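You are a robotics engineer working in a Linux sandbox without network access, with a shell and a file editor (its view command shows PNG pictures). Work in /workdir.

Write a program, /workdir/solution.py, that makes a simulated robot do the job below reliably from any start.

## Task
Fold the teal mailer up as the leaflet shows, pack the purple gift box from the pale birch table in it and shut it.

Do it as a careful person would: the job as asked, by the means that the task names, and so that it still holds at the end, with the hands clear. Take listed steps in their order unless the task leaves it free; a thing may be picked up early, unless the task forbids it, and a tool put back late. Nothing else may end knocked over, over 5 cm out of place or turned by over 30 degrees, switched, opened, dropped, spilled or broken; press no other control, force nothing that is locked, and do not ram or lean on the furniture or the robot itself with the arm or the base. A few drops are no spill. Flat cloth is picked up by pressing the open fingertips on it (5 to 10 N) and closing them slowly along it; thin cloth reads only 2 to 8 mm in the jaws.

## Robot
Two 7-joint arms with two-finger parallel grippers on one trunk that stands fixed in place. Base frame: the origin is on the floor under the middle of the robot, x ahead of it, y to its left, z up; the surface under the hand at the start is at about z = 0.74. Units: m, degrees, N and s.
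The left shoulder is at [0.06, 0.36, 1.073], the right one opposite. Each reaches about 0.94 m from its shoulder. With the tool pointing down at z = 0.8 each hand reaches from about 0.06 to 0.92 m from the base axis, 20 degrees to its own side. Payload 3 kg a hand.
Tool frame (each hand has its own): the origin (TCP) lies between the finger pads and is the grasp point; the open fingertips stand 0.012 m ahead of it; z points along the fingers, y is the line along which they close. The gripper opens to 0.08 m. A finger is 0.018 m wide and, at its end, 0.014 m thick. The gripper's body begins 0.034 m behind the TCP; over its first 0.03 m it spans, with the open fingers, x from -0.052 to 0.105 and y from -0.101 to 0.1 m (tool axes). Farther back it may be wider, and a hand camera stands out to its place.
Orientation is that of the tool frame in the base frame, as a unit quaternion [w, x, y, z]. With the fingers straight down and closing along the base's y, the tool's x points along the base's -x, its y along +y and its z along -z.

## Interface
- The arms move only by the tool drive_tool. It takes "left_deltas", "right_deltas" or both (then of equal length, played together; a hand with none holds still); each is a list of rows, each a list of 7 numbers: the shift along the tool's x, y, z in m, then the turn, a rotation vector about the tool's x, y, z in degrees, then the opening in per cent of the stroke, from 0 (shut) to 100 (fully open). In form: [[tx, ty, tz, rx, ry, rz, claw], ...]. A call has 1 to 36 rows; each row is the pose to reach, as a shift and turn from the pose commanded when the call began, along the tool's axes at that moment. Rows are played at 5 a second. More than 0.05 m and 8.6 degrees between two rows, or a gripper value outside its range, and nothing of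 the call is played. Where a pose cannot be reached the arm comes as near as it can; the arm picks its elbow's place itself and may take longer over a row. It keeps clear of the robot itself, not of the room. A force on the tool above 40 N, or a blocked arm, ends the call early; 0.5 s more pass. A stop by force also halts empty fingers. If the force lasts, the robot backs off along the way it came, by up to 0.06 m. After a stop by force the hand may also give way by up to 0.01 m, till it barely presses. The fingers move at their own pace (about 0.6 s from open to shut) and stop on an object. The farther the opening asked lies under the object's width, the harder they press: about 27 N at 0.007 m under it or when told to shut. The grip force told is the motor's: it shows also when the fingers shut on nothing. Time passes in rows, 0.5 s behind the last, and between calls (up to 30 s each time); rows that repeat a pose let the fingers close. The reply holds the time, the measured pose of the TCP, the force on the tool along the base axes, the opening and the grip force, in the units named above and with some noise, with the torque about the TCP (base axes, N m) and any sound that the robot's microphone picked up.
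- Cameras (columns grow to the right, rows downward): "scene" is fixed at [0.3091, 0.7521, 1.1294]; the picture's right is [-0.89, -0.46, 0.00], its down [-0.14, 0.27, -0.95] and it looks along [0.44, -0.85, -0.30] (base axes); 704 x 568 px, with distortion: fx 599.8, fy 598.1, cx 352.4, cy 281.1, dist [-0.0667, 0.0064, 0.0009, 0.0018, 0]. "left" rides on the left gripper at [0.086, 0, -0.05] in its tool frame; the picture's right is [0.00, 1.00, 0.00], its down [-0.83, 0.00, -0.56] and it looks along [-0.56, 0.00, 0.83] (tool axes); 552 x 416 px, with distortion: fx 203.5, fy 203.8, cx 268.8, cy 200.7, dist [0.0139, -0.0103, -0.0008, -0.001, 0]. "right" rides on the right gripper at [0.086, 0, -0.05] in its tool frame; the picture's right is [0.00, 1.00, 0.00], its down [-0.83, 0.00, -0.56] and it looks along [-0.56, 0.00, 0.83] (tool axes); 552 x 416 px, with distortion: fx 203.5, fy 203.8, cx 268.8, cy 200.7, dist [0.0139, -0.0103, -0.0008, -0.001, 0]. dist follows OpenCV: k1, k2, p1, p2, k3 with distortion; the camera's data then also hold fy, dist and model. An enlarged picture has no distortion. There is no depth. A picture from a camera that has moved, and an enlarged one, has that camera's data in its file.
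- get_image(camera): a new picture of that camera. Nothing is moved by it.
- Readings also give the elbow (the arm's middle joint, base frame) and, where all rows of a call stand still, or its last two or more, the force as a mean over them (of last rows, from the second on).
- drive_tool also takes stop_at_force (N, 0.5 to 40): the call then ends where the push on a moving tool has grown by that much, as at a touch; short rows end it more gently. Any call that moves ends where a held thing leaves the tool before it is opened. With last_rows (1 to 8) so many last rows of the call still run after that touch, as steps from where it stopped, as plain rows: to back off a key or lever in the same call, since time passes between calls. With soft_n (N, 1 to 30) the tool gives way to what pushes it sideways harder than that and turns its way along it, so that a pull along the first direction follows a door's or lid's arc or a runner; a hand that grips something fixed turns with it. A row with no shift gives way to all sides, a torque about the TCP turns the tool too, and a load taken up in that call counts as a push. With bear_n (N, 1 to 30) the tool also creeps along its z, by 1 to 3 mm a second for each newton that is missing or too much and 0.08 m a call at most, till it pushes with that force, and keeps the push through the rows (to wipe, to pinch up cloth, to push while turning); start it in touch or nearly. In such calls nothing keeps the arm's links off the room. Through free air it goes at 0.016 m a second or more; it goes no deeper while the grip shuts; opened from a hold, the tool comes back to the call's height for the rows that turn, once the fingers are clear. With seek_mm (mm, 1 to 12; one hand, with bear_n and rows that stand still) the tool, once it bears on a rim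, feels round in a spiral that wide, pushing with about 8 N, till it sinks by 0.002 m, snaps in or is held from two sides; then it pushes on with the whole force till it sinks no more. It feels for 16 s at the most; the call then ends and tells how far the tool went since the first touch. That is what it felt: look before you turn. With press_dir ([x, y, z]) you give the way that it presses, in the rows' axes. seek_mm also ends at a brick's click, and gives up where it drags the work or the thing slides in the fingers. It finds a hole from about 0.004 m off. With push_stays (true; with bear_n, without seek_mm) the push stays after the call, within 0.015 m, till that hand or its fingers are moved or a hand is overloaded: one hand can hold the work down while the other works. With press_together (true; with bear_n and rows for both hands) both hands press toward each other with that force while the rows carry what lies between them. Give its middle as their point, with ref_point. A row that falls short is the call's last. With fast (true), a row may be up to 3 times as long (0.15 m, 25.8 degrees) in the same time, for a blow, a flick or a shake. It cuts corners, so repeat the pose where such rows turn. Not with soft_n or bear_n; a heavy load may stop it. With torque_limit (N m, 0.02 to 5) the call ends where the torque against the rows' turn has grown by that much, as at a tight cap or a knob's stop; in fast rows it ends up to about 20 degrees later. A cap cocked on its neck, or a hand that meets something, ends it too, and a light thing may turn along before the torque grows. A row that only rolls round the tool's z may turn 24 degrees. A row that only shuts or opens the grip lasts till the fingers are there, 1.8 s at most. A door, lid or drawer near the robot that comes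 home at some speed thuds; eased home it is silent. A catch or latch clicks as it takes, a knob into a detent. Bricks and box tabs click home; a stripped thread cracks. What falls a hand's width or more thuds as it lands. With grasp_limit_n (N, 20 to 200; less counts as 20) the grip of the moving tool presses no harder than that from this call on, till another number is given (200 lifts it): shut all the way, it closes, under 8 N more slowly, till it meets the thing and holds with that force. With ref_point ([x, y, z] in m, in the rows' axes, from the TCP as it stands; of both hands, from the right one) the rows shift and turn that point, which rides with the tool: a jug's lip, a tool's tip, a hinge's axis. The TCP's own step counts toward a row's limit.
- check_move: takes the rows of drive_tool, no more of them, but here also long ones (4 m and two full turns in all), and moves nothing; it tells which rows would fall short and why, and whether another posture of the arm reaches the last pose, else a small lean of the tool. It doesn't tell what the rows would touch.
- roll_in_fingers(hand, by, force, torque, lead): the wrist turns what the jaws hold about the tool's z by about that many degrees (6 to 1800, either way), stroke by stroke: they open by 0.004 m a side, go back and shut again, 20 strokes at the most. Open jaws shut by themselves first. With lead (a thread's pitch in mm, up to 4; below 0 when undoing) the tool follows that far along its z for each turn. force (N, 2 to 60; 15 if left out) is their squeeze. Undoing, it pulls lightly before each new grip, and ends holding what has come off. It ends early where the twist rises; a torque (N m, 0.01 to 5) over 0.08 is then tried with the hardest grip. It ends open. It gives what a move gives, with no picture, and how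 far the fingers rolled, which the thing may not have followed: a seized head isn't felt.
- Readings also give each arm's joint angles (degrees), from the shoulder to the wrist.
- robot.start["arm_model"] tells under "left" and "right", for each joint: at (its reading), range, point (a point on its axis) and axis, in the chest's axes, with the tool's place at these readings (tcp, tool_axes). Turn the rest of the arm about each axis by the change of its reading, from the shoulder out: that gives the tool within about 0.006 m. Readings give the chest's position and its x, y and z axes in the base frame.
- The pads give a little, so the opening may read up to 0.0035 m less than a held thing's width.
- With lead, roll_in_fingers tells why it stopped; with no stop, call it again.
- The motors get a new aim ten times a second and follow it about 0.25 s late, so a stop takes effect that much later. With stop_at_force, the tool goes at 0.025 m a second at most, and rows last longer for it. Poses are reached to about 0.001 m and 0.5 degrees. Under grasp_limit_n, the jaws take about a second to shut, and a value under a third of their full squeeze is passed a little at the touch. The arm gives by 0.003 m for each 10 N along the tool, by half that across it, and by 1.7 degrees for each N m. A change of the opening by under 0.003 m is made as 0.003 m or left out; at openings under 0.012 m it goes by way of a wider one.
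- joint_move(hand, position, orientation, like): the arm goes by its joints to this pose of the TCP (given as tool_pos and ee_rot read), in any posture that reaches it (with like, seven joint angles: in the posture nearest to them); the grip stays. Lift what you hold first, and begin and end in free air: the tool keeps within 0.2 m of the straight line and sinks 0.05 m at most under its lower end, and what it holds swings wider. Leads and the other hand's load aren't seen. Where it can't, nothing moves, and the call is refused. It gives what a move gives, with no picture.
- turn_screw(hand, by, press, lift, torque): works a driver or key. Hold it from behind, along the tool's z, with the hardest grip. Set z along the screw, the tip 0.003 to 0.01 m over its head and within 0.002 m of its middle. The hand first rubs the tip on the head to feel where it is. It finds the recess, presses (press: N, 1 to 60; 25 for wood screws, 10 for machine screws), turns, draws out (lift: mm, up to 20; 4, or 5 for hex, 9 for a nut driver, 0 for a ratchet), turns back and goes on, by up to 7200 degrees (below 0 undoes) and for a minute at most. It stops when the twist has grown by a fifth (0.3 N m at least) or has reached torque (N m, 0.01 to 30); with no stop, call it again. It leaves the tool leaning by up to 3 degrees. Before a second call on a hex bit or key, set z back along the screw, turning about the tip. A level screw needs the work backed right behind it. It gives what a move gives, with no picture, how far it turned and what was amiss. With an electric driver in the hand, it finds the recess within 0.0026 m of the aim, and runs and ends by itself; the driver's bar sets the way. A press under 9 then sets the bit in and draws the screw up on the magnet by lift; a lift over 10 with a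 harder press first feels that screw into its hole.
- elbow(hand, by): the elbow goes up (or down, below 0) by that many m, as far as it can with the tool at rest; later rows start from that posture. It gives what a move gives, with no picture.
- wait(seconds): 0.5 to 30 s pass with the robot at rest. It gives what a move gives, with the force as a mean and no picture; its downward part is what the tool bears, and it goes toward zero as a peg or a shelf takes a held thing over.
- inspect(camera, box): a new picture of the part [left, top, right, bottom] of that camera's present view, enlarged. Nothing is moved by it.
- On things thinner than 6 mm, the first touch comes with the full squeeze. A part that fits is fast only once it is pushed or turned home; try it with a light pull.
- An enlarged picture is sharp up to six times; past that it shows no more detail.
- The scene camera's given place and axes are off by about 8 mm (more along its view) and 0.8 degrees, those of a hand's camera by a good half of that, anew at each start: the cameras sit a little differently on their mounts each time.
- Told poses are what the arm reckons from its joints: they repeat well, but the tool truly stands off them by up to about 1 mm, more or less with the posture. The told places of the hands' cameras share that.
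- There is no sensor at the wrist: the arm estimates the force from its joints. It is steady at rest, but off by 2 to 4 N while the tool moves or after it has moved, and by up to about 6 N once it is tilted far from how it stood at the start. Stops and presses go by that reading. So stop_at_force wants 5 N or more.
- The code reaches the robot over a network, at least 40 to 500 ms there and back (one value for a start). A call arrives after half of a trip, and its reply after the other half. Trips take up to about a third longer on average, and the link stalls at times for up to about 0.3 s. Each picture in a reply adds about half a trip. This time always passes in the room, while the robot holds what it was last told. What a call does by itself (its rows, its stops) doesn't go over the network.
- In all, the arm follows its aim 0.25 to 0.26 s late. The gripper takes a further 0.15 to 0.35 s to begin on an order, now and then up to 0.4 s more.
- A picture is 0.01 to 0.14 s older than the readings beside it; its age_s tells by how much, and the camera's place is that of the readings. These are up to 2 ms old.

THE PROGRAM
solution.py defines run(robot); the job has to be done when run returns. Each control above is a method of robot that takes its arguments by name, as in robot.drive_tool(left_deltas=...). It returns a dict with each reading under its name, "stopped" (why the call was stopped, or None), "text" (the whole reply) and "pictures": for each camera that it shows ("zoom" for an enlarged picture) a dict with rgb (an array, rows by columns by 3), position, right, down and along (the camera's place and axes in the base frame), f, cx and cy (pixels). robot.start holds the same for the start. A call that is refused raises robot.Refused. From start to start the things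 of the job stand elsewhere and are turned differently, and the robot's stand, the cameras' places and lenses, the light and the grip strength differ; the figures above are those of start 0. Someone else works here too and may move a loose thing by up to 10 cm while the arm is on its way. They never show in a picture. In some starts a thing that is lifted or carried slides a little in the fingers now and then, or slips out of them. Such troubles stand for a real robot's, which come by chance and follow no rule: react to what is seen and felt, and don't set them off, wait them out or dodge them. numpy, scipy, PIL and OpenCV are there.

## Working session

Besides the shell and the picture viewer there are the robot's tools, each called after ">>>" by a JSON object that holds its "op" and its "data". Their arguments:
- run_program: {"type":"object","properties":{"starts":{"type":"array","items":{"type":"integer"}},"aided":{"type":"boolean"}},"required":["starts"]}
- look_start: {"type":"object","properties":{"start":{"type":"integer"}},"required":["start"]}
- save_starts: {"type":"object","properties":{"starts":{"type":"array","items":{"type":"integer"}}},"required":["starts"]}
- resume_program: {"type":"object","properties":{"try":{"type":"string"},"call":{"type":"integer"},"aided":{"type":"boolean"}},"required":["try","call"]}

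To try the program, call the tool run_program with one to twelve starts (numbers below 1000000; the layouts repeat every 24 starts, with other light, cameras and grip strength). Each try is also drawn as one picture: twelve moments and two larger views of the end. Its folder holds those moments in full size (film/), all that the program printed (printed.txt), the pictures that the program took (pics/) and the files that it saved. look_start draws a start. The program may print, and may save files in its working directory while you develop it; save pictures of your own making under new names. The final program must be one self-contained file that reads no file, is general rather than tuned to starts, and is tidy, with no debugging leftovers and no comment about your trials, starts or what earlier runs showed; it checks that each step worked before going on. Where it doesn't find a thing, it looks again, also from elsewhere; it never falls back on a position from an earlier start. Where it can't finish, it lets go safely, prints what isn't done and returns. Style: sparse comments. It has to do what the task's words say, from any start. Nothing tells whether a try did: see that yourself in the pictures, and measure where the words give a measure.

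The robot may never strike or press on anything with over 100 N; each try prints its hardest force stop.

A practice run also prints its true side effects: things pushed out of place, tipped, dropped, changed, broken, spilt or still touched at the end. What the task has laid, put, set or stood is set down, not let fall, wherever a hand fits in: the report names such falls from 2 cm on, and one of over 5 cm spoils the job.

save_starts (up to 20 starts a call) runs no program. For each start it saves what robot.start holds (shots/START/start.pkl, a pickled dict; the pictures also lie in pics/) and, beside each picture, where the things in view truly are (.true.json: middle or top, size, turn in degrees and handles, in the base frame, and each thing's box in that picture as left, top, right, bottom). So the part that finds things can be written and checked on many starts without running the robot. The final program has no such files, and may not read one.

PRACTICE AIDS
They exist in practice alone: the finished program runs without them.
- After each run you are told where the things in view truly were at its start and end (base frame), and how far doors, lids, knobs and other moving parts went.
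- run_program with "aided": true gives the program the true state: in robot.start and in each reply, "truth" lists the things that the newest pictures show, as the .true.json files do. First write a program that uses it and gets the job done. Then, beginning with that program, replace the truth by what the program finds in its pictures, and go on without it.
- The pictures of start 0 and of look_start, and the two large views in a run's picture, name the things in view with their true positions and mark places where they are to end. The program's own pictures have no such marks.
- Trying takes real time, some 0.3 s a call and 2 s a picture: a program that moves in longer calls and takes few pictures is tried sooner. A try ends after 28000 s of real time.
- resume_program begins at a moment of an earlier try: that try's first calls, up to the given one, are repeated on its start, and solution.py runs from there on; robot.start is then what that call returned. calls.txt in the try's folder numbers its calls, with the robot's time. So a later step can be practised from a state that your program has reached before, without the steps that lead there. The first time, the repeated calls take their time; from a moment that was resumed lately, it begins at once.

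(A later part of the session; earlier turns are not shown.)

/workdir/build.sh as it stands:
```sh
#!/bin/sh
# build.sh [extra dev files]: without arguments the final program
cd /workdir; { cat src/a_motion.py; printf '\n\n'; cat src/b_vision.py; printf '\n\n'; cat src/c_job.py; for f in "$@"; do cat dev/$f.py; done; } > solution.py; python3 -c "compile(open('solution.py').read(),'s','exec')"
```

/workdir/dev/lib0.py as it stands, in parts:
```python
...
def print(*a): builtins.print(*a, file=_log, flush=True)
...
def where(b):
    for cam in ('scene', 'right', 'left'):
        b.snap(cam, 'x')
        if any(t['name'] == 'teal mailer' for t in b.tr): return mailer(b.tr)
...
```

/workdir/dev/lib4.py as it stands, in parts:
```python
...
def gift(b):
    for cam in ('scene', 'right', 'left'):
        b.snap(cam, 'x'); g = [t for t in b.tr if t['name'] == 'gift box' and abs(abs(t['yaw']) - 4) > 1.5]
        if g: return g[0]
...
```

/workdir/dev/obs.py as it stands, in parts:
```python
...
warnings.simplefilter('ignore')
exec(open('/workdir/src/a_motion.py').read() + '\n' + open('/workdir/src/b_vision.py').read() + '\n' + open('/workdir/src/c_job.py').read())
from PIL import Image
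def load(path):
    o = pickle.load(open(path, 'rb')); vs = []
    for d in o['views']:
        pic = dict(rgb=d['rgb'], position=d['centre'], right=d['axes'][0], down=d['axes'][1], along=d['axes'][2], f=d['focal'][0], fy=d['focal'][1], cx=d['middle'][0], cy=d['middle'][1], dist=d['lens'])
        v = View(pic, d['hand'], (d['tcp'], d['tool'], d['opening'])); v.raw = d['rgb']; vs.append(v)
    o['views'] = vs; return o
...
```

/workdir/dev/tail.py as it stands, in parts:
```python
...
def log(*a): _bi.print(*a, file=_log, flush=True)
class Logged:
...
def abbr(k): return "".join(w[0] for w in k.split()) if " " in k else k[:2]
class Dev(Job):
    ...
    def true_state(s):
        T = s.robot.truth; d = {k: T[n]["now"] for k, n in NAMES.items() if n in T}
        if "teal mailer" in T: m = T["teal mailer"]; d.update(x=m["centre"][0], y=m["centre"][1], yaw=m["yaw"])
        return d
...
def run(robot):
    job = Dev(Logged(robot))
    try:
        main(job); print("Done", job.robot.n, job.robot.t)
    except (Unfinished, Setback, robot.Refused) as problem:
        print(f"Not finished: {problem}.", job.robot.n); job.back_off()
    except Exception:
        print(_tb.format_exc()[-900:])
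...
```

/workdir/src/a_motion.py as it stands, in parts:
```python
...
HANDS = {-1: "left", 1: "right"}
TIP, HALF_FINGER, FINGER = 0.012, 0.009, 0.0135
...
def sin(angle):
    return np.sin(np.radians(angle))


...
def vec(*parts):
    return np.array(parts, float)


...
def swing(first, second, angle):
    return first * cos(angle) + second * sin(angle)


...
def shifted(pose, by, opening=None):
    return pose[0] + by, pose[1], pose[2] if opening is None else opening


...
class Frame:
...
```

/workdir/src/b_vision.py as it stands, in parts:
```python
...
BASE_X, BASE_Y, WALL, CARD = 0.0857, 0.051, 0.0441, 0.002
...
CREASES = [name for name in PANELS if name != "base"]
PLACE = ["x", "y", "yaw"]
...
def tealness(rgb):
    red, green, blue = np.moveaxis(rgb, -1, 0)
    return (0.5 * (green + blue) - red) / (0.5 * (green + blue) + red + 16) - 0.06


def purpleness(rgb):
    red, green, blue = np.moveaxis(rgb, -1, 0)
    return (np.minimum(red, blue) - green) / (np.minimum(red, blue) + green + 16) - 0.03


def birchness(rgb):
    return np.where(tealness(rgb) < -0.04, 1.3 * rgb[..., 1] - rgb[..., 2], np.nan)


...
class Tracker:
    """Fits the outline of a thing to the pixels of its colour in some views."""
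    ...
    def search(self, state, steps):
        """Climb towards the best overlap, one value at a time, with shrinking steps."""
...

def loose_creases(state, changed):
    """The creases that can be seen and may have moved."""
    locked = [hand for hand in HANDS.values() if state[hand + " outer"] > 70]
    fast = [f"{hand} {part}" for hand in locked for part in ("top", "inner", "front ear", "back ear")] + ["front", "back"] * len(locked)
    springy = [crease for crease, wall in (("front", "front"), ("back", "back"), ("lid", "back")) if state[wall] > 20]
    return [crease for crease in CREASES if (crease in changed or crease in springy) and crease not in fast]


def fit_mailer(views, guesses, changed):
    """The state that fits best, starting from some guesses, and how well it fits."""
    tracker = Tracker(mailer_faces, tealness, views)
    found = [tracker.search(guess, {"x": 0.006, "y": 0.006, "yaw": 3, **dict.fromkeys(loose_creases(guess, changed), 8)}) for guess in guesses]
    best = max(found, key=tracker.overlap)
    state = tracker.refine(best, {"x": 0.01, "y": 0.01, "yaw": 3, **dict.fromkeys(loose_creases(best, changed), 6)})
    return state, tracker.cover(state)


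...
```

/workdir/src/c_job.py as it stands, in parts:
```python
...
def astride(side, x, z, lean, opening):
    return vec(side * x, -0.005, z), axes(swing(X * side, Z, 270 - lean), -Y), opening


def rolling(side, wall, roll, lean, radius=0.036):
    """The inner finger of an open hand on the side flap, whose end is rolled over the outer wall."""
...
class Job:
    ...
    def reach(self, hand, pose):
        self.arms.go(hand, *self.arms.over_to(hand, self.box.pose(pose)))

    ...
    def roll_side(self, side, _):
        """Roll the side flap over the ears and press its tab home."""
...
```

```bash
cd /workdir; awk '/fold the right ears/{f=1} f&&/^#/{print; n++} n>16{exit}' runs/059_start8/log.txt | cut -c1-170; echo; awk '/fold the left ears/{f=1} f&&/^#/{print; n++} n>6{exit}' runs/059_start11/log.txt | cut -c1-170; echo; awk '/lock the right/{f=1} f&&/^#/{print; n++} n>7{exit}' runs/059_start11/log.txt | cut -c1-170; echo;  awk '/lock the right/{f=1} f&&/^#/{print; n++} n>9{exit}' runs/059_start10/log.txt | cut -c1-170;  awk '/lock the left/{f=1} f&&/^#/{print; n++} n>11{exit}' runs/059_start10/log.txt | cut -c1-170
```

```text
#123 t=316.2 drive n=15 l p=[0.6893 0.1437 0.7598] F=[1.2, 0.2, -0.3] w=0.0496 g=0.0 q=[-38  83  69  95 -77  61 -39] 
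#124 t=318.1 drive n=5 l p=[0.6897 0.1443 0.7549] F=[-1.1, 1.3, 6.7] w=0.0499 g=0.6 q=[-37  83  68  94 -77  60 -40] 
#125 t=321.0 drive n=11 r p=[ 0.621  -0.1668  0.8415] F=[-1.6, -0.3, -0.7] w=0.0 g=27.9 q=[-54  69  71 119 -68  44 -28] 
#126 t=322.7 drive n=4 r p=[ 0.6228 -0.1307  0.7769] F=[-2.8, -9.8, 11.4] w=0.0 g=28.3 q=[-46  73  63 114 -75  38 -23] 
#127 t=328.9 drive n=27 r p=[ 0.6715 -0.0737  0.7563] F=[3.4, -5.5, 14.4] w=0.0 g=27.7 q=[ -20   82   65   75  -54   74 -110] 
#128 t=336.7 wait n=0 l p=[0.6907 0.146  0.755 ] F=[0.2, 4.6, 6.6] w=0.0497 g=0.5 q=[-37  83  68  94 -77  60 -40] r p=[ 0.6711 -0.0733  0.7563] F=[3.1, -4.3, 14.6] w=0.0 
#129 t=338.6 drive n=11 r p=[ 0.6776 -0.0799  0.7566] F=[-1.7, -4.1, -1.4] w=0.0075 g=1.3 q=[ -20   83   65   74  -53   75 -113] stopped in row 6 (right hand): the force 
#130 t=340.7 drive n=6 l p=[0.6901 0.142  0.7547] F=[-1.1, -2.9, 8.1] w=0.0496 g=0.1 q=[-37  83  68  94 -77  60 -40] r p=[ 0.6773 -0.0796  0.7565] F=[0.8, 1.9, 0.5] w=0.0
#131 t=342.6 drive n=5 r p=[ 0.6937 -0.0881  0.8031] F=[-0.7, 0.9, -3.1] w=0.02 g=0.1 q=[ -20   79   67   71  -50   79 -114] 
#132 t=345.2 drive n=6 l p=[0.6901 0.1424 0.7549] F=[0.6, 0.3, 0.8] w=0.0617 g=0.2 q=[-37  83  68  94 -77  60 -40] 
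#133 t=347.1 drive n=5 l p=[0.6901 0.1533 0.8003] F=[0.7, 0.5, -0.2] w=0.0617 g=0.0 q=[-40  78  71  97 -74  62 -40] 
#134 t=351.5 drive n=18 l p=[0.6699 0.2509 1.0396] F=[0.6, 1.4, -1.3] w=0.0798 g=0.1 q=[-66  66  94 112 -61  66 -16] r p=[ 0.6687 -0.2505  1.0395] F=[-0.7, -1.5, -1.5] w=
#135 t=352.5 joint n=0 l p=[0.6692 0.2496 1.0398] F=[1.0, 1.4, -1.4] w=0.0798 g=0.1 q=[-66  67  95 112 -62  67 -15] 
#136 t=354.2 joint n=0 r p=[ 0.6692 -0.2509  1.0399] F=[-0.7, 1.5, -0.2] w=0.08 g=0.0 q=[-66  68  95 112 -62  67 -15] 
#140 t=360.3 drive n=14 l p=[0.6908 0.1494 0.7601] F=[0.9, -0.2, 0.0] w=0.0497 g=0.1 q=[-38  82  69  95 -78  60 -35] 
#141 t=362.1 drive n=5 l p=[0.691  0.1497 0.755 ] F=[-2.9, 1.1, 8.2] w=0.0497 g=0.2 q=[-38  83  68  95 -78  59 -35] 
#142 t=365.1 drive n=11 r p=[ 0.6464 -0.1657  0.8425] F=[-0.8, -0.6, -0.1] w=0.0 g=29.7 q=[-54  81  77 112 -74  55 -32] 

#119 t=283.7 drive n=14 r p=[ 0.5894 -0.1429  0.7603] F=[0.5, -1.3, -1.3] w=0.0496 g=0.1 q=[-46  74  66 116 -80  53 -27] 
#120 t=285.5 drive n=5 r p=[ 0.5892 -0.1431  0.7554] F=[-2.2, -3.0, 7.4] w=0.0496 g=0.1 q=[-45  74  65 116 -80  52 -27] 
#121 t=288.4 drive n=11 l p=[0.5238 0.1685 0.8414] F=[0.7, -0.1, -0.9] w=0.0 g=21.1 q=[-68  77  76 136 -84  50 -16] 
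#122 t=290.0 drive n=4 l p=[0.5252 0.1318 0.7765] F=[-2.0, 11.4, 13.0] w=0.0 g=20.9 q=[-59  81  68 130 -94  46 -10] 
#123 t=293.2 drive n=27 l p=[0.5704 0.1295 0.7685] F=[0.7, 4.6, 8.0] w=0.0095 g=0.0 q=[-50  81  69 116 -69  55 -63] stopped in row 13 (left hand): the force on the tool p
#124 t=295.2 drive n=6 r p=[ 0.5909 -0.145   0.7554] F=[1.3, -12.0, 10.5] w=0.0609 g=0.0 q=[-45  74  65 115 -80  52 -28] 
#125 t=296.9 drive n=5 r p=[ 0.5885 -0.1492  0.8001] F=[-0.6, 0.3, -0.8] w=0.0615 g=0.0 q=[-49  71  70 118 -76  54 -28] 

#181 t=463.3 drive n=14 l p=[0.5703 0.0923 0.8055] F=[-0.4, -1.8, -0.5] w=0.0799 g=0.0 q=[-52  83  70 120 -68  41 -45] 
#182 t=465.1 drive n=5 l p=[0.5704 0.0922 0.7961] F=[1.3, -1.4, 0.1] w=0.0799 g=0.0 q=[-52  83  69 120 -69  40 -46] 
#183 t=467.6 drive n=8 l p=[0.5714 0.0921 0.7926] F=[-0.4, -0.1, 10.8] w=0.0541 g=0.0 q=[-52  83  68 120 -69  39 -46] 
#184 t=471.9 drive n=18 r p=[ 0.5278 -0.2124  0.7808] F=[0.8, -1.5, -0.5] w=0.0296 g=0.0 q=[-71  78  65 134 -82  36  58] 
#185 t=479.7 drive n=35 r p=[ 0.545  -0.0719  0.7725] F=[1.0, 0.0, 0.6] w=0.0299 g=0.6 q=[-33  68  66 116 -79  60  82] 
#186 t=483.5 drive n=15 r p=[ 0.5445 -0.0792  0.7615] F=[0.1, 3.3, 3.5] w=0.0082 g=33.1 q=[-28  66  64 113 -77  66  82] 
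#187 t=487.0 drive n=14 r p=[ 0.5445 -0.082   0.761 ] F=[-0.2, 1.4, 4.1] w=0.0068 g=28.8 q=[-31  67  64 115 -78  62  82] 
#188 t=490.6 drive n=14 r p=[ 0.5441 -0.0825  0.7607] F=[0.3, -1.3, 3.2] w=0.0068 g=28.5 q=[-31  67  64 115 -79  62  82] 

#155 t=372.6 drive n=14 l p=[0.572  0.1621 0.8062] F=[-1.1, -0.9, -0.9] w=0.0799 g=0.0 q=[-62  82  70 124 -64  43 -53] 
#156 t=374.1 drive n=5 l p=[0.5722 0.1623 0.7972] F=[-0.9, -0.8, 0.7] w=0.0799 g=0.0 q=[-61  82  69 123 -65  42 -53] 
#157 t=376.4 drive n=8 l p=[0.5729 0.1624 0.7924] F=[0.5, -0.1, 10.6] w=0.0538 g=0.1 q=[-62  83  68 123 -66  42 -54] 
#158 t=380.6 drive n=18 r p=[ 0.5287 -0.1422  0.7814] F=[-0.7, 0.2, 1.7] w=0.0304 g=0.0 q=[-62  81  66 131 -88  37  69] 
#159 t=388.2 drive n=35 r p=[ 0.5461 -0.0018  0.7729] F=[0.3, 1.3, 1.7] w=0.0304 g=0.7 q=[-24  74  68 108 -80  65  86] 
#160 t=391.8 drive n=15 r p=[ 0.546  -0.0108  0.7635] F=[1.4, 3.1, 7.0] w=0.0089 g=7.7 q=[-18  72  66 104 -78  72  85] 
#161 t=395.1 drive n=14 r p=[ 0.5453 -0.0121  0.7609] F=[-0.2, 0.9, 4.1] w=0.0066 g=26.5 q=[-22  73  66 107 -79  67  85] heard: click
#162 t=396.7 drive n=5 r p=[ 0.5449 -0.0128  0.7613] F=[0.2, -0.1, -0.7] w=0.0297 g=0.0 q=[-25  74  67 109 -82  64  86] 
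#163 t=400.5 drive n=16 l p=[0.5703 0.3198 1.04  ] F=[0.5, -0.1, -0.8] w=0.0799 g=0.0 q=[-92  60 102 133 -52  59 -22] r p=[ 0.5706 -0.1806  1.0402] F=[-1.9, 2.3, -0.9] w=
#167 t=407.1 drive n=18 l p=[0.5107 0.0454 0.767 ] F=[-0.7, -0.5, -0.7] w=0.036 g=0.1 q=[-27  61  60 119 -74  52 -20] 
#181 t=443.3 drive n=14 r p=[ 0.5668 -0.0223  0.8017] F=[-0.4, 0.4, 2.5] w=0.0 g=21.1 q=[-43  83  67 118 -87  32 -11] 
#182 t=444.9 drive n=5 r p=[ 0.5671 -0.0218  0.797 ] F=[-1.5, 0.4, 10.9] w=0.0 g=21.1 q=[-43  83  67 117 -87  31 -11] 
#183 t=449.1 drive n=18 l p=[0.531  0.2832 0.7811] F=[-0.8, 0.4, 0.1] w=0.03 g=0.0 q=[-67  54  56 139 -46  18  30] 
#184 t=456.7 drive n=35 l p=[0.5481 0.1435 0.7731] F=[-1.6, -0.9, 0.5] w=0.0304 g=0.8 q=[-21  40  41 125 -51  33  66] 
#185 t=460.3 drive n=15 l p=[0.5478 0.1516 0.7641] F=[-0.4, -0.9, 8.9] w=0.0083 g=26.8 q=[-14  40  37 122 -52  41  69] heard: click
#186 t=463.6 drive n=14 l p=[0.5475 0.1523 0.7624] F=[-1.6, -1.0, 6.2] w=0.0069 g=23.2 q=[-17  40  38 124 -52  36  67] 
#187 t=467.0 drive n=14 l p=[0.5474 0.153  0.7608] F=[0.8, -3.1, 1.1] w=0.0069 g=23.0 q=[-17  40  37 124 -52  36  67] 
#188 t=470.8 drive n=16 l p=[0.5469 0.1538 0.7597] F=[-0.9, 0.6, 1.5] w=0.0069 g=23.5 q=[-16  40  36 124 -51  35  67] 
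#189 t=472.3 drive n=5 l p=[0.5478 0.1542 0.7612] F=[-1.0, -0.9, -0.5] w=0.03 g=0.0 q=[-20  41  39 125 -52  31  65] 
#190 t=476.1 drive n=16 l p=[0.5708 0.3206 1.0399] F=[-0.3, -0.1, -0.3] w=0.0795 g=0.0 q=[-97  44 102 135 -36  49 -32] r p=[ 0.5705 -0.1799  1.0401] F=[-0.6, -0.4, 0.3] w
#191 t=477.7 joint n=0 l p=[0.5714 0.3197 1.0402] F=[0.0, 0.0, -0.4] w=0.0795 g=0.1 q=[-89  71 103 132 -61  68 -17] 
#195 t=483.4 drive n=18 l p=[0.5143 0.0355 0.767 ] F=[-0.7, 0.0, -0.8] w=0.0356 g=0.0 q=[-29  68  65 117 -79  59  -3] 
```

```bash
cd /workdir; python3 dev/obs.py 4 400 059_start8:15,16,17 059_start11:17,18,22,23,25
```

```text
(no output)
```

View /workdir/tmp/m.png

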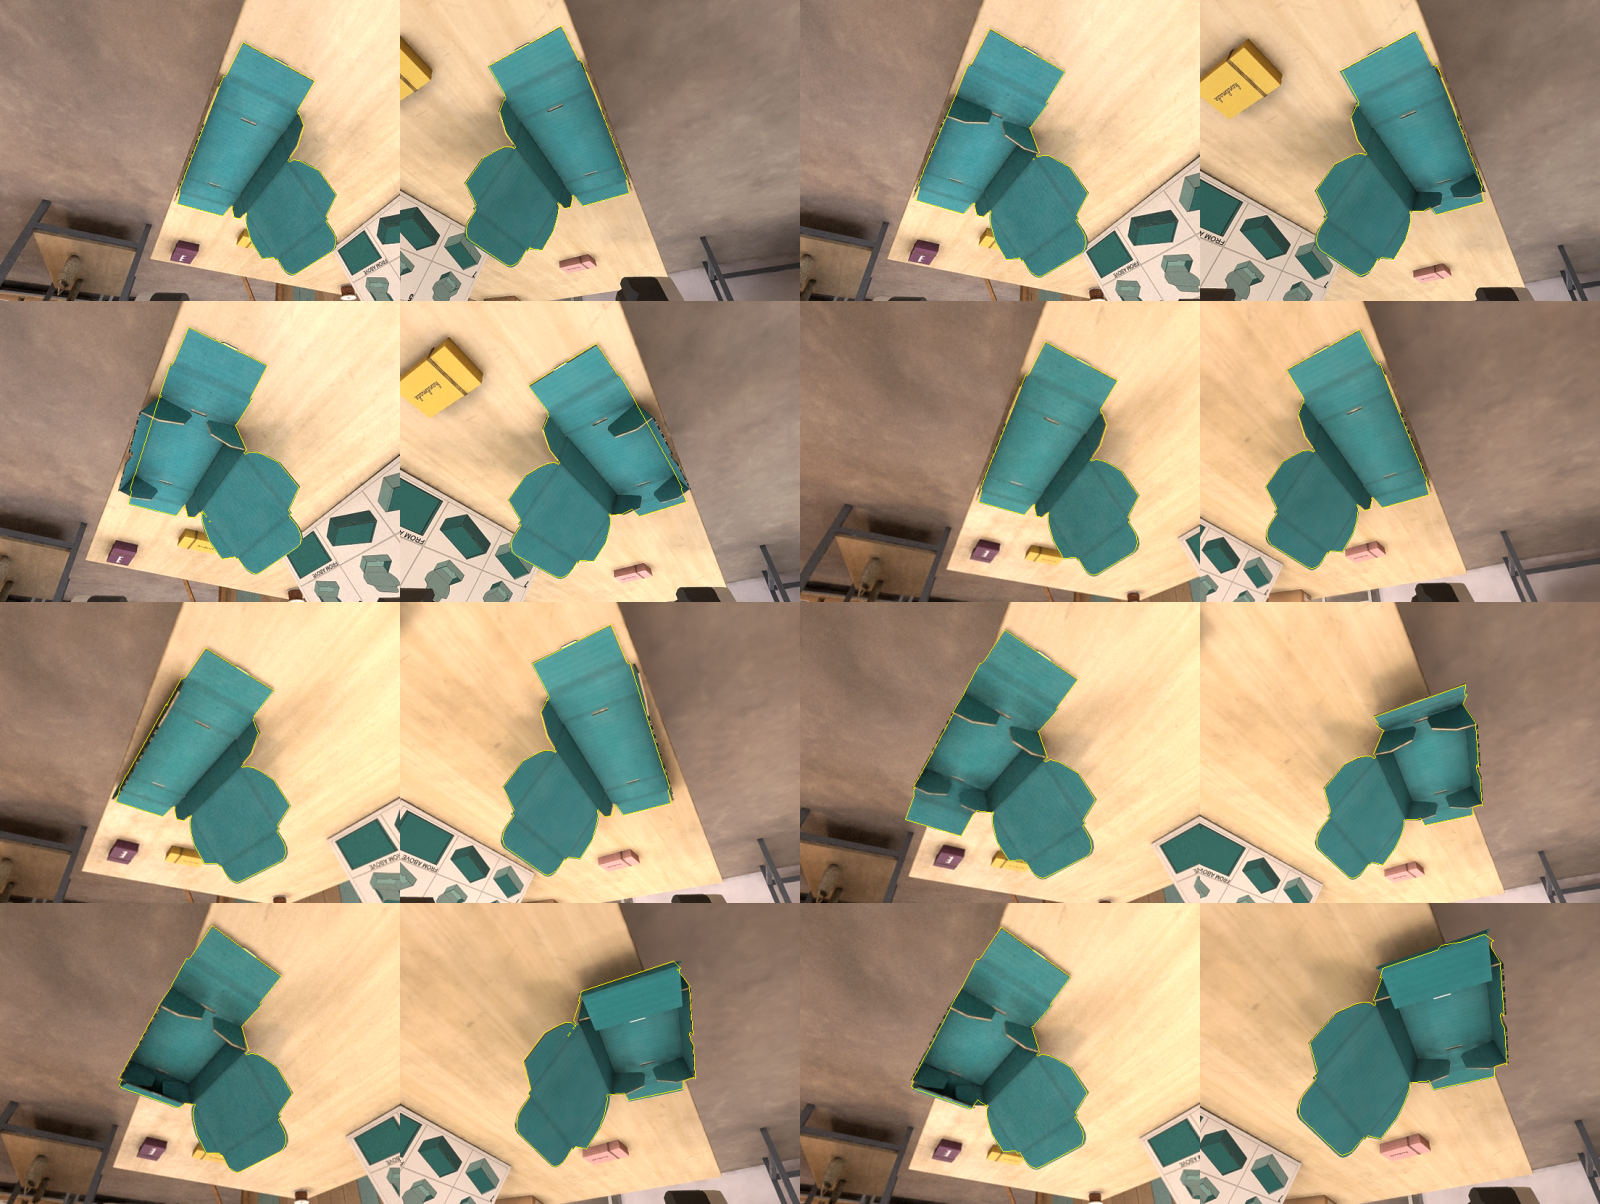

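```bash
cd /workdir; python3 - <<'E'
import pickle,glob
for r in ('059_start8','059_start11','059_start10'):
    print(r)
    for f in sorted(glob.glob(f'runs/{r}/obs*.pkl')):
        o=pickle.load(open(f,'rb'))
        if o['got']['front']>0 and o['kind']=='look': print('  ',f[-6:-4],*[f"{k}={o['got'][k]:.0f}/{o['truth'].get(k,'?')}" for k in ('front','back','lid')],end=';')
    print()
E
for r in 056_start0 057_start1; do grep -A9 "== lock" runs/$r/log.txt | grep "n=15\|n=14\|n=16\|n=35" | cut -c1-150; done
cat > dev/mkres.py <<'E'
"""python3 dev/mkres.py RUN 'step text' -> dev/res.py with restore(job); prints the call number"""
import sys,re
line=[l for l in open(f'/workdir/runs/{sys.argv[1]}/log.txt') if l.startswith('== '+sys.argv[2])][int(sys.argv[3]) if len(sys.argv)>3 else 0]
st,sn=re.search(r'STATE (\{.*\}) STATION (\[.*\])',line).groups()
open('/workdir/dev/res.py','w').write(f'''
def restore(job):
    job.state.update({st}); s = {sn}
    job.station, job.parking = Frame(*s[:3]), Frame(*s[3:]); job.room = lambda p: 1.0
    job.gift = dict(zip(PLACE, s[3:]))
def probe(job, tag, keys, cams=("left", "right")):
    job.robot.truth.clear()
    for c in cams: job.robot.get_image(camera=c)
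    T = job.true_state(); log("   probe", tag, *[f"{{abbr(k)}}={{T[k]:.0f}}" for k in keys if k in T], "at", [T.get(k) for k in PLACE])
''')
print(re.search(r'call (\d+)',line)[1])
E
grep -n "start_views" src/c_job.py; cat runs/059_start11/calls.txt | sed -n 176,182p
```

```text
059_start8
   13 front=86/83.8 back=0/0.1 lid=0/0.0;   14 front=87/83.8 back=75/75.2 lid=-18/-21.4;   15 front=103/? back=72/? lid=-21/?;   16 front=118/? back=68/? lid=-17/?;   17 front=118/? back=68/? lid=-19/?;   18 front=118/? back=74/? lid=-21/?;   19 front=119/? back=74/? lid=-21/?;
059_start11
   15 front=87/83.9 back=0/0.1 lid=0/0.0;   16 front=88/83.9 back=74/75.7 lid=-17/-21.0;   17 front=116/? back=71/? lid=-19/?;   18 front=100/? back=69/? lid=-17/?;   19 front=99/? back=66/? lid=-18/?;   20 front=99/? back=67/? lid=-17/?;   21 front=84/? back=67/? lid=-19/?;   22 front=83/? back=67/? lid=-19/?;   23 front=80/? back=71/? lid=-18/?;   24 front=82/? back=69/? lid=-21/?;   25 front=84/? back=69/? lid=-23/?;
059_start10
   13 front=85/83.1 back=0/0.2 lid=0/0.0;   14 front=86/83.1 back=74/75.8 lid=-17/-21.7;   15 front=104/? back=70/? lid=-18/?;   16 front=110/? back=66/? lid=-16/?;   17 front=109/? back=63/? lid=-13/?;   18 front=84/? back=67/? lid=-18/?;   19 front=81/? back=66/? lid=-18/?;   20 front=89/? back=89/? lid=-28/-25.5;   21 front=89/? back=89/? lid=-27/-25.3;   22 front=89/? back=89/? lid=-27/-25.2;   23 front=89/? back=89/? lid=-25/-25.2;   24 front=89/? back=89/? lid=-23/?;   25 front=89/? back=89/? lid=-21/?;   26 front=89/? back=89/? lid=-19/?;   27 front=89/? back=89/? lid=-3/-5.9;   30 front=89/? back=89/? lid=-3/-34.2;
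#163 t=380.3 drive n=16 r p=[ 0.4788 -0.2142  0.7792] F=[0.6, 0.5, 0.3] w=0.03 g=0.0 q=[-55  47  49 147 -50   5  42] 
#164 t=387.9 drive n=35 r p=[ 0.4965 -0.0725  0.7734] F=[0.5, 0.7, 2.3] w=0.03 g=0.4 q=[-10  38  39 128 -49  30  74] 
#165 t=391.4 drive n=15 r p=[ 0.4957 -0.082   0.7644] F=[-1.3, -2.1, 11.4] w=0.0085 g=21.5 q=[ -4  38  36 124 -49  40  76] 
#166 t=394.8 drive n=14 r p=[ 0.4957 -0.0823  0.7625] F=[-0.6, -0.9, 7.5] w=0.007 g=17.4 q=[ -7  38  36 126 -50  34  75] heard: click
#168 t=400.2 drive n=16 l p=[0.5207 0.2799 0.9901] F=[-0.7, -1.2, -1.2] w=0.0799 g=0.1 q=[-86  46 101 136 -50  66  11] r p=[ 0.5209 -0.2801  0.9902] F
#189 t=446.8 drive n=16 r p=[ 0.514  -0.0931  0.8013] F=[0.8, 0.0, -0.6] w=0.0 g=20.5 q=[-58  82  66 132 -94  32 -10] 
#191 t=452.3 drive n=16 l p=[0.4778 0.2132 0.7788] F=[-1.0, 1.1, 0.6] w=0.0296 g=0.0 q=[-55  47  49 146 -53   6  44] 
#192 t=459.9 drive n=35 l p=[0.4953 0.0719 0.7728] F=[0.0, -0.5, 2.3] w=0.03 g=0.7 q=[ -9  38  38 128 -48  30  74] 
#193 t=463.5 drive n=15 l p=[0.4952 0.0811 0.7634] F=[-2.8, 1.0, 8.3] w=0.0085 g=26.6 q=[ -4  38  35 124 -48  40  76] 
#194 t=467.0 drive n=14 l p=[0.495  0.0814 0.7618] F=[-0.4, 0.8, 5.1] w=0.007 g=23.5 q=[ -6  38  36 126 -49  34  75] heard: click
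#196 t=472.2 drive n=15 l p=[0.5205 0.28   0.9897] F=[-0.3, -0.2, -1.7] w=0.0799 g=0.1 q=[-41 -12  50 140  12  48 -34] r p=[ 0.52   -0.2799  0.9904] F
#157 t=390.6 drive n=35 r p=[0.5916 0.0896 0.7727] F=[0.6, 1.6, 2.0] w=0.0306 g=0.3 q=[  6  62  44  86 -50  53  73] 
#158 t=392.9 drive n=15 r p=[0.5915 0.0832 0.7647] F=[-1.5, 0.9, -1.3] w=0.0198 g=1.3 q=[ 12  63  41  79 -49  64  72] stopped in row 7 (right hand): t
#160 t=399.2 drive n=14 r p=[0.5906 0.0802 0.7624] F=[-3.3, 0.2, 6.1] w=0.0069 g=19.7 q=[  8  62  42  84 -50  57  73] heard: click
#186 t=465.8 drive n=35 l p=[0.594  0.2313 0.7735] F=[-1.4, 0.4, 3.2] w=0.0306 g=1.2 q=[-47  58  60 120 -72  51  64] 
#187 t=469.5 drive n=15 l p=[0.5936 0.2409 0.7627] F=[0.6, 2.0, 7.1] w=0.0084 g=22.2 q=[-41  56  56 117 -73  57  66] 
#188 t=473.0 drive n=14 l p=[0.5934 0.2413 0.7615] F=[-0.1, 1.3, 5.6] w=0.0069 g=19.2 q=[-45  57  57 119 -73  52  65] heard: click
#190 t=480.0 drive n=16 l p=[0.6172 0.4091 1.0398] F=[0.4, 1.0, -0.5] w=0.0801 g=0.1 q=[-90  70 100 121 -58  70 -30] r p=[ 0.6164 -0.0898  1.0401] F=[
98:        self.start_views = {hand: View(robot.start["pictures"][hand], hand, self.arms.aim[hand]) for hand in HANDS.values()}
119:        pose, start = self.arms.measured(hand), self.start_views[hand]
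176 455.4 s drive_tool
177 456.9 s joint_move
178 457.1 s inspect
179 457.4 s inspect
180 459.6 s inspect
181 463.3 s drive_tool
182 465.1 s drive_tool
```

```bash
cd /workdir; cat > dev/sub.py <<'E'
def sub(path, old, new):
    s=open(path).read(); assert s.count(old)==1,(path,old,s.count(old)); open(path,'w').write(s.replace(old,new))
def between(path, a, b, new):
    s=open(path).read(); i=s.index(a); j=s.index(b,i); open(path,'w').write(s[:i]+new+s[j:])
A,B,C,T='/workdir/src/a_motion.py','/workdir/src/b_vision.py','/workdir/src/c_job.py','/workdir/dev/tail.py'
E
python3 - <<'E'
exec(open('/workdir/dev/sub.py').read())
between(B,'def loose_creases','def fit_mailer','''def loose_creases(state, changed):
    """The creases that can be seen and may have moved."""
    locked = [hand for hand in HANDS.values() if state[hand + " outer"] > 70]
    fast = [f"{hand} {part}" for hand in locked for part in ("top", "inner", "front ear", "back ear")]
    if any(state[hand + " outer"] > 20 for hand in HANDS.values()):
        fast += ["front", "back"]
    return [crease for crease in CREASES if (crease in changed or crease == "lid" and state["back"] > 20) and crease not in fast]


''')
sub(B,'''def birchness''','''def mailerness(rgb):
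    """Teal, leaving open what lies behind the gift."""
    return np.where(purpleness(rgb) > 0, np.nan, tealness(rgb))


def birchness''')
sub(B,'''    tracker = Tracker(mailer_faces, tealness, views)
    found''','''    tracker = Tracker(mailer_faces, mailerness, views)
    found''')
sub(T,'''    job = Dev(Logged(robot))
''','''    if "left" not in robot.start.get("pictures", {}) or "right" not in robot.start["pictures"]:
        pics = {h: robot.get_image(camera=h)["pictures"][h] for h in HANDS.values()}
        robot.start.update(robot.wait(seconds=0.5)); robot.start["pictures"] = pics
    job = Dev(Logged(robot))
''')
E
python3 dev/mkres.py 059_start11 "lock the right"
cat > dev/x.py <<'E'
K = ["front", "back", "lid", "right front ear", "right back ear", "right outer", "right top", "right inner", "left front ear", "left back ear"]
def main(job):
    restore(job); job.arms.posture = {}
    play = job.play
    def p(hand, poses, **o):
        r = play(hand, poses, **o); probe(job, f"{hand} n={len(poses)} click={r}", K, ("right", "left", "scene")); return r
    job.play = p
    job.roll_side(1, 0)
E
./build.sh tail res x
```

```text
180
```

>>> {"op": "resume_program", "data": {"try": "059_start11", "call": 180, "aided": true}}

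```text
start 11: the program ran to its end; ended at 502 s after 33 calls; force stops 1, the hardest at 43 N; side effects: po box left front ear is still touched; po box left back ear is still touched; po box left dust is still touched; picture: runs/060_start11/film.png
truly, at the start (base frame, m): teal mailer middle [0.676, -0.016, 0.741], turned 173.0 degrees; gift box middle [0.64, -0.297, 0.75], turned 82.0 degrees; teal mailer inside top [0.675, -0.02, 0.742], turned 173.0 degrees; teal mailer right lid wing middle [0.564, -0.15, 0.741], turned to 0.0 degrees (shut 90.0, open 0.0); teal mailer tuck flap middle [0.648, -0.228, 0.741], turned to -0.0 degrees (shut 90.0, open 0.0); teal mailer right back ear middle [0.562, -0.073, 0.741], turned to 0.0 degrees (shut 90.0, open 0.0); teal mailer lid middle [0.657, -0.16, 0.741], turned to -0.0 degrees (shut 90.0, open 0.0); teal mailer right front ear middle [0.581, 0.068, 0.741], turned to -0.0 degrees (shut 90.0, open 0.0); gift box middle [0.74, -0.33, 0.75], turned 3.0 degrees; teal mailer back wall middle [0.666, -0.088, 0.741], turned to -0.0 degrees (shut 90.0, open 0.0); teal mailer right inner wall middle [0.521, 0.004, 0.741], turned to -0.0 degrees (shut 90.0, open 0.0); teal mailer front wall middle [0.685, 0.056, 0.741], turned to 0.0 degrees (shut 90.0, open 0.0); teal mailer right wall top middle [0.545, 0.001, 0.741], turned to -0.0 degrees (shut 90.0, open 0.0); teal mailer right outer wall middle [0.569, -0.002, 0.741], turned to -0.0 degrees (shut 90.0, open 0.0); gift box middle [0.74, 0.35, 0.75], turned 5.0 degrees; teal mailer left lid wing middle [0.749, -0.174, 0.741], turned to 0.0 degrees (shut 90.0, open 0.0)
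truly, at the end (base frame, m): teal mailer middle [0.558, -0.001, 0.741], turned -97.0 degrees; gift box middle [0.601, -0.384, 0.75], turned 89.0 degrees; teal mailer inside top [0.562, -0.001, 0.742], turned -97.0 degrees; teal mailer right outer wall middle [0.547, -0.086, 0.763], turned to 89.3 degrees (shut 90.0, open 0.0); teal mailer right inner wall middle [0.548, -0.081, 0.764], turned to 93.4 degrees (shut 90.0, open 0.0); teal mailer right front ear middle [0.518, -0.08, 0.762], turned to 89.4 degrees (shut 90.0, open 0.0); teal mailer right wall top middle [0.548, -0.084, 0.785], turned to 85.7 degrees (shut 90.0, open 0.0); teal mailer left back ear middle [0.6, 0.078, 0.764], turned to 91.0 degrees (shut 90.0, open 0.0); teal mailer left front ear middle [0.539, 0.085, 0.762], turned to 92.9 degrees (shut 90.0, open 0.0); teal mailer left outer wall middle [0.572, 0.106, 0.741], turned to 1.0 degrees (shut 90.0, open 0.0); teal mailer left wall top middle [0.575, 0.131, 0.742], turned to -0.2 degrees (shut 90.0, open 0.0); teal mailer left inner wall middle [0.578, 0.154, 0.742], turned to 0.2 degrees (shut 90.0, open 0.0); teal mailer front wall middle [0.507, 0.006, 0.763], turned to 87.6 degrees (shut 90.0, open 0.0); teal mailer left lid wing middle [0.661, 0.08, 0.823], turned to -9.8 degrees (shut 90.0, open 0.0); teal mailer back wall middle [0.611, -0.007, 0.763], turned to 83.9 degrees (shut 90.0, open 0.0); teal mailer right lid wing middle [0.636, -0.105, 0.824], turned to 0.0 degrees (shut 90.0, open 0.0)
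truly, parts that move: teal mailer right lid wing turns from 90 (shut) to 0 (open) degrees: 0 at the start, 0 to 0.1 on the way, 0 at the end; teal mailer tuck flap turns from 90 (shut) to 0 (open) degrees: -0 at the start, -0 to 1.4 on the way, 1.3 at the end; teal mailer right back ear turns from 90 (shut) to 0 (open) degrees: 0 at the start, 0 to 140.7 on the way, 89.4 at the end; teal mailer lid turns from 90 (shut) to 0 (open) degrees: -0 at the start, -45.7 to 0.8 on the way, -34.5 at the end; teal mailer right front ear turns from 90 (shut) to 0 (open) degrees: -0 at the start, -9.9 to 141 on the way, 89.4 at the end; teal mailer back wall turns from 90 (shut) to 0 (open) degrees: -0 at the start, -0.1 to 136.2 on the way, 83.9 at the end; teal mailer right inner wall turns from 90 (shut) to 0 (open) degrees: -0 at the start, -0 to 108.6 on the way, 93.4 at the end; teal mailer front wall turns from 90 (shut) to 0 (open) degrees: 0 at the start, 0 to 142.2 on the way, 87.6 at the end
Done 30 500.7
```

```bash
cd /workdir; cut -c1-200 runs/060_start11/log.txt; grep -A14 "== lock the right" runs/059_start11/log.txt | sed -n 7,15p | cut -c1-200; ls runs/060_start11/pics | tail -12
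```

```text
#1 t=465.3 drive n=14 l p=[0.57   0.0923 0.8049] F=[-1.8, 0.5, 0.7] w=0.0799 g=0.1 q=[-52  83  70 120 -68  40 -45] 
#2 t=467.0 drive n=5 l p=[0.5702 0.0921 0.7958] F=[0.6, 0.0, 1.8] w=0.0799 g=0.1 q=[-52  83  68 120 -68  40 -46] 
   probe left n=1 click=False fr=83 ba=69 li=-22 rfe=83 rbe=83 ro=40 lfe=86 lbe=88 at [0.559, 0.0, -97.0]
#6 t=470.6 drive n=8 l p=[0.5707 0.0928 0.7919] F=[3.1, -1.1, 8.2] w=0.0541 g=0.0 q=[-52  83  68 120 -69  39 -46] 
   probe left n=8 click=False fr=87 ba=83 li=-34 rfe=83 rbe=83 ro=40 lfe=87 lbe=89 at [0.558, 0.0, -97.0]
#10 t=476.1 drive n=18 r p=[ 0.5277 -0.2127  0.7802] F=[0.9, 0.1, -0.8] w=0.0296 g=0.0 q=[-71  78  65 134 -81  37  58] 
#11 t=483.8 drive n=35 r p=[ 0.5435 -0.0726  0.7725] F=[0.1, 0.1, 0.8] w=0.0299 g=0.2 q=[-34  68  66 116 -79  60  82] 
   probe right n=35 click=False fr=87 ba=84 rfe=90 rbe=90 ro=90 rt=91 ri=49 lfe=89 lbe=90 at [0.558, 0.0, -97.0]
#15 t=488.6 drive n=15 r p=[ 0.5437 -0.0811  0.762 ] F=[-1.7, -0.9, 6.3] w=0.0082 g=34.1 q=[-28  66  64 113 -77  67  83] 
   probe right n=15 click=False fr=88 ba=83 rfe=90 rbe=90 ro=91 rt=72 ri=109 lfe=96 lbe=93 at [0.559, 0.001, -97.0]
#19 t=493.2 drive n=14 r p=[ 0.5433 -0.0825  0.7609] F=[0.4, 0.1, 2.0] w=0.0068 g=30.0 q=[-31  67  64 115 -78  62  83] 
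   probe right n=2 click=False fr=88 ba=83 rfe=90 rbe=90 ro=91 rt=80 ri=100 lfe=95 lbe=93 at [0.559, 0.0, -97.0]
#23 t=497.9 drive n=14 r p=[ 0.5428 -0.0828  0.7601] F=[0.0, 0.5, 1.2] w=0.0068 g=30.0 q=[-31  67  64 115 -78  62  83] heard: click
   probe right n=2 click=True fr=88 ba=84 rfe=90 rbe=90 ro=91 rt=88 ri=93 lfe=94 lbe=92 at [0.558, -0.001, -97.0]
#27 t=500.7 drive n=5 r p=[ 0.5427 -0.0827  0.7605] F=[-1.0, 1.7, -1.2] w=0.0296 g=0.1 q=[-34  69  65 117 -80  59  82] 
   probe right n=5 click=False fr=88 ba=84 rfe=89 rbe=89 ro=89 rt=86 ri=93 lfe=93 lbe=91 at [0.558, -0.001, -97.0]
#186 t=483.5 drive n=15 r p=[ 0.5445 -0.0792  0.7615] F=[0.1, 3.3, 3.5] w=0.0082 g=33.1 q=[-28  66  64 113 -77  66  82] 
#187 t=487.0 drive n=14 r p=[ 0.5445 -0.082   0.761 ] F=[-0.2, 1.4, 4.1] w=0.0068 g=28.8 q=[-31  67  64 115 -78  62  82] 
#188 t=490.6 drive n=14 r p=[ 0.5441 -0.0825  0.7607] F=[0.3, -1.3, 3.2] w=0.0068 g=28.5 q=[-31  67  64 115 -79  62  82] 
#189 t=494.5 drive n=16 r p=[ 0.5439 -0.0821  0.7604] F=[-0.5, -2.2, 4.2] w=0.0068 g=29.4 q=[-31  67  64 115 -78  62  82] 
#190 t=496.2 drive n=5 r p=[ 0.5441 -0.0822  0.7616] F=[-0.9, 0.7, -0.5] w=0.0299 g=0.5 q=[-34  69  65 117 -80  59  82] 
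#191 t=500.2 drive n=16 l p=[0.5698 0.2501 1.0399] F=[-0.6, 0.8, -0.8] w=0.0799 g=0.0 q=[-84  59 101 132 -55  57 -13] r p=[ 0.5702 -0.2502  1.04  ] F=[-0.5, 1.5, -0.7] w=0.0799 g=0.0 q=[-79  78 104 13
#192 t=501.6 joint n=0 l p=[0.5701 0.25   1.0403] F=[-0.3, 0.2, -0.6] w=0.0799 g=0.0 q=[-79  75 104 131 -67  70  -7] 
   look obs23 0.92 true=(0.561,0.008,-98.0) err=(0.3,-1.0,0.7) lfe=86/84 lbe=88/98 rfe=84/79 rbe=83/91 ro=52/62 rt=37/57 ri=72/49
#196 t=508.5 drive n=15 l p=[0.5737 0.0991 0.8053] F=[-0.3, 0.9, -1.6] w=0.0799 g=0.1 q=[-53  83  70 120 -67  41 -47] 
247_right.json
247_right.png
248_left.json
248_left.png
249_scene.json
249_scene.png
251_right.json
251_right.png
252_left.json
252_left.png
253_scene.json
253_scene.png
```

```bash
cd /workdir; python3 - <<'E'
exec(open('/workdir/dev/sub.py').read())
between(C,'def rolling(','def lid_way','''def rolling(side, wall, roll, lean, radius=0.036, opening=0.03):
    """The inner finger of an open hand on the side flap, whose end is rolled over the outer wall."""
    flap = wall + roll
    steps = ((wall, WALL), (wall + roll / 2, 0.0047), (flap, radius), (flap - 90, CARD / 2), (270 - lean, -TIP),
             (-lean, opening / 2 + (FINGER if flap + lean <= 180 else 0)))
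    x, _, z = vec(BASE_X, 0, CARD / 2) + sum(swing(X, Z, angle) * length for angle, length in steps)
    return astride(side, x, z, lean, opening)


def pressing_home(side):
    """The jaws close on the double wall while the inner finger slides down, which draws the tab into its slot."""
    poses = []
    for t in np.linspace(0, 1, 14):
        roll, lean, radius = 122 + 52 * t, 2 - 12 * t, 0.028 + 0.008 * t
        poses.append(rolling(side, 90, roll, lean, radius, min(0.03, 0.0065 + radius * sin(roll) - 0.018 * sin(lean))))
    return poses + [shifted(rolling(side, 90, 180, -10, radius, 0.009), 0, 0) for radius in np.linspace(0.0365, 0.0405, 6)]


''')
between(C,'''        way += [rolling(side, 90, roll, np.interp(roll, [76, 130]''','''    def bend_wings''','''        way += [rolling(side, 90, roll, np.interp(roll, [76, 130], [15, 0]), np.interp(roll, [76, 115], [0.0225, 0.026]))
                for roll in np.linspace(76, 116, 8)]
        self.reach(hand, shifted(way[0], X * side * 0.025))
        self.play(hand, way)
        rocking = [astride(side, 0.0833, 0.021, 14, 0), astride(side, 0.0833, 0.018, -8, 0)]
        for _ in range(4):
            if self.play(hand, pressing_home(side)) or self.play(hand, rocking, twist=3):
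                break
            self.play(hand, [rolling(side, 90, 160, -6, 0.036, 0.022)] * 3)
        self.play(hand, [astride(side, 0.0833, 0.021, 0, 0.03)] * 5)

''')
E
./build.sh tail res x
```

```text
(no output)
```

>>> {"op": "resume_program", "data": {"try": "059_start11", "call": 180, "aided": true}}

```text
start 11: the program ran to its end; ended at 511 s after 41 calls; force stops 0; side effects: po box left front ear is still touched; po box left back ear is still touched; po box left dust is still touched; picture: runs/061_start11/film.png
truly, at the start (base frame, m): teal mailer middle [0.676, -0.016, 0.741], turned 173.0 degrees; gift box middle [0.64, -0.297, 0.75], turned 82.0 degrees; teal mailer inside top [0.675, -0.02, 0.742], turned 173.0 degrees; teal mailer right lid wing middle [0.564, -0.15, 0.741], turned to 0.0 degrees (shut 90.0, open 0.0); teal mailer tuck flap middle [0.648, -0.228, 0.741], turned to -0.0 degrees (shut 90.0, open 0.0); teal mailer right back ear middle [0.562, -0.073, 0.741], turned to 0.0 degrees (shut 90.0, open 0.0); teal mailer lid middle [0.657, -0.16, 0.741], turned to -0.0 degrees (shut 90.0, open 0.0); teal mailer right front ear middle [0.581, 0.068, 0.741], turned to -0.0 degrees (shut 90.0, open 0.0); gift box middle [0.74, -0.33, 0.75], turned 3.0 degrees; teal mailer back wall middle [0.666, -0.088, 0.741], turned to -0.0 degrees (shut 90.0, open 0.0); teal mailer right inner wall middle [0.521, 0.004, 0.741], turned to -0.0 degrees (shut 90.0, open 0.0); teal mailer front wall middle [0.685, 0.056, 0.741], turned to 0.0 degrees (shut 90.0, open 0.0); teal mailer right wall top middle [0.545, 0.001, 0.741], turned to -0.0 degrees (shut 90.0, open 0.0); teal mailer right outer wall middle [0.569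, -0.002, 0.741], turned to -0.0 degrees (shut 90.0, open 0.0); gift box middle [0.74, 0.35, 0.75], turned 5.0 degrees; teal mailer left lid wing middle [0.749, -0.174, 0.741], turned to 0.0 degrees (shut 90.0, open 0.0)
truly, at the end (base frame, m): teal mailer middle [0.559, 0.0, 0.741], turned -97.0 degrees; gift box middle [0.601, -0.384, 0.75], turned 89.0 degrees; teal mailer inside top [0.563, 0.0, 0.742], turned -97.0 degrees; teal mailer right outer wall middle [0.548, -0.085, 0.763], turned to 89.3 degrees (shut 90.0, open 0.0); teal mailer right inner wall middle [0.549, -0.08, 0.764], turned to 91.3 degrees (shut 90.0, open 0.0); teal mailer right front ear middle [0.518, -0.079, 0.763], turned to 89.4 degrees (shut 90.0, open 0.0); teal mailer right wall top middle [0.549, -0.083, 0.785], turned to 87.7 degrees (shut 90.0, open 0.0); teal mailer right back ear middle [0.58, -0.087, 0.764], turned to 89.3 degrees (shut 90.0, open 0.0); teal mailer left back ear middle [0.6, 0.078, 0.764], turned to 94.1 degrees (shut 90.0, open 0.0); teal mailer left front ear middle [0.538, 0.085, 0.763], turned to 94.3 degrees (shut 90.0, open 0.0); teal mailer left outer wall middle [0.572, 0.107, 0.741], turned to 0.9 degrees (shut 90.0, open 0.0); teal mailer left wall top middle [0.575, 0.132, 0.742], turned to -0.2 degrees (shut 90.0, open 0.0); teal mailer left inner wall middle [0.578, 0.155, 0.742], turned to 0.2 degrees (shut 90.0, open 0.0); teal mailer front wall middle [0.507, 0.007, 0.763], turned to 86.6 degrees (shut 90.0, open 0.0); teal mailer left lid wing middle [0.662, 0.081, 0.822], turned to -10.3 degrees (shut 90.0, open 0.0); teal mailer back wall middle [0.612, -0.006, 0.763], turned to 83.7 degrees (shut 90.0, open 0.0)
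truly, parts that move: teal mailer right lid wing turns from 90 (shut) to 0 (open) degrees: 0 at the start, 0 to 0 on the way, 0 at the end; teal mailer tuck flap turns from 90 (shut) to 0 (open) degrees: -0 at the start, -0 to 1.3 on the way, 1.3 at the end; teal mailer right back ear turns from 90 (shut) to 0 (open) degrees: 0 at the start, 0 to 90.1 on the way, 89.3 at the end; teal mailer lid turns from 90 (shut) to 0 (open) degrees: -0 at the start, -33.5 to -0 on the way, -33.5 at the end; teal mailer right front ear turns from 90 (shut) to 0 (open) degrees: -0 at the start, -0 to 90 on the way, 89.4 at the end; teal mailer back wall turns from 90 (shut) to 0 (open) degrees: -0 at the start, -0 to 83.7 on the way, 83.7 at the end; teal mailer right inner wall turns from 90 (shut) to 0 (open) degrees: -0 at the start, -0 to 106.6 on the way, 91.3 at the end; teal mailer front wall turns from 90 (shut) to 0 (open) degrees: 0 at the start, 0 to 86.6 on the way, 86.6 at the end
Done 38 510.0
```

```bash
cd /workdir; cut -c1-170 runs/061*/log.txt | tail -n +6
```

```text
#10 t=476.2 drive n=18 r p=[ 0.5277 -0.2134  0.7803] F=[0.6, -0.5, -0.1] w=0.0296 g=0.0 q=[-71  78  65 134 -82  36  58] 
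#11 t=483.1 drive n=31 r p=[ 0.5443 -0.0732  0.7881] F=[1.1, -1.1, 1.5] w=0.0296 g=0.0 q=[-37  69  68 118 -79  58  82] 
   probe right n=31 click=False fr=86 ba=83 rfe=90 rbe=90 ro=90 rt=86 ri=27 lfe=86 lbe=89 at [0.558, 0.0, -97.0]
#15 t=489.0 drive n=20 r p=[ 0.5439 -0.0812  0.7657] F=[-3.0, -3.8, 20.9] w=0.0085 g=21.5 q=[-28  66  64 113 -76  67  82] 
   probe right n=20 click=False fr=86 ba=83 rfe=90 rbe=90 ro=91 rt=76 ri=105 lfe=93 lbe=94 at [0.559, 0.001, -97.0]
#19 t=494.0 drive n=16 r p=[ 0.5438 -0.0817  0.7624] F=[-0.2, -0.5, 9.9] w=0.0078 g=19.6 q=[-29  67  64 114 -78  66  83] 
   probe right n=2 click=False fr=86 ba=83 rfe=90 rbe=90 ro=91 rt=87 ri=94 lfe=93 lbe=94 at [0.559, 0.001, -97.0]
#23 t=496.4 drive n=3 r p=[ 0.5443 -0.078   0.7647] F=[-0.2, 0.8, -2.0] w=0.0218 g=0.0 q=[-30  67  65 114 -78  65  82] 
   probe right n=3 click=False fr=86 ba=83 rfe=89 rbe=89 ro=89 rt=84 ri=95 lfe=93 lbe=94 at [0.559, 0.001, -97.0]
#27 t=502.2 drive n=20 r p=[ 0.5435 -0.0811  0.7622] F=[-0.2, -1.8, 13.4] w=0.0082 g=34.6 q=[-28  66  64 113 -77  67  82] 
   probe right n=20 click=False fr=86 ba=83 rfe=90 rbe=90 ro=91 rt=83 ri=98 lfe=96 lbe=96 at [0.559, 0.001, -97.0]
#31 t=507.2 drive n=16 r p=[ 0.5436 -0.0818  0.7606] F=[-1.5, 2.1, 5.0] w=0.0075 g=34.7 q=[-30  66  64 114 -78  64  82] heard: click
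   probe right n=2 click=True fr=86 ba=84 rfe=90 rbe=90 ro=91 rt=90 ri=91 lfe=95 lbe=95 at [0.559, 0.0, -97.0]
#35 t=510.0 drive n=5 r p=[ 0.5432 -0.0831  0.7601] F=[0.0, -0.4, -0.9] w=0.0306 g=0.1 q=[-34  69  65 117 -80  59  82] 
   probe right n=5 click=False fr=87 ba=84 rfe=89 rbe=89 ro=89 rt=88 ri=91 lfe=94 lbe=94 at [0.559, 0.0, -97.0]
```

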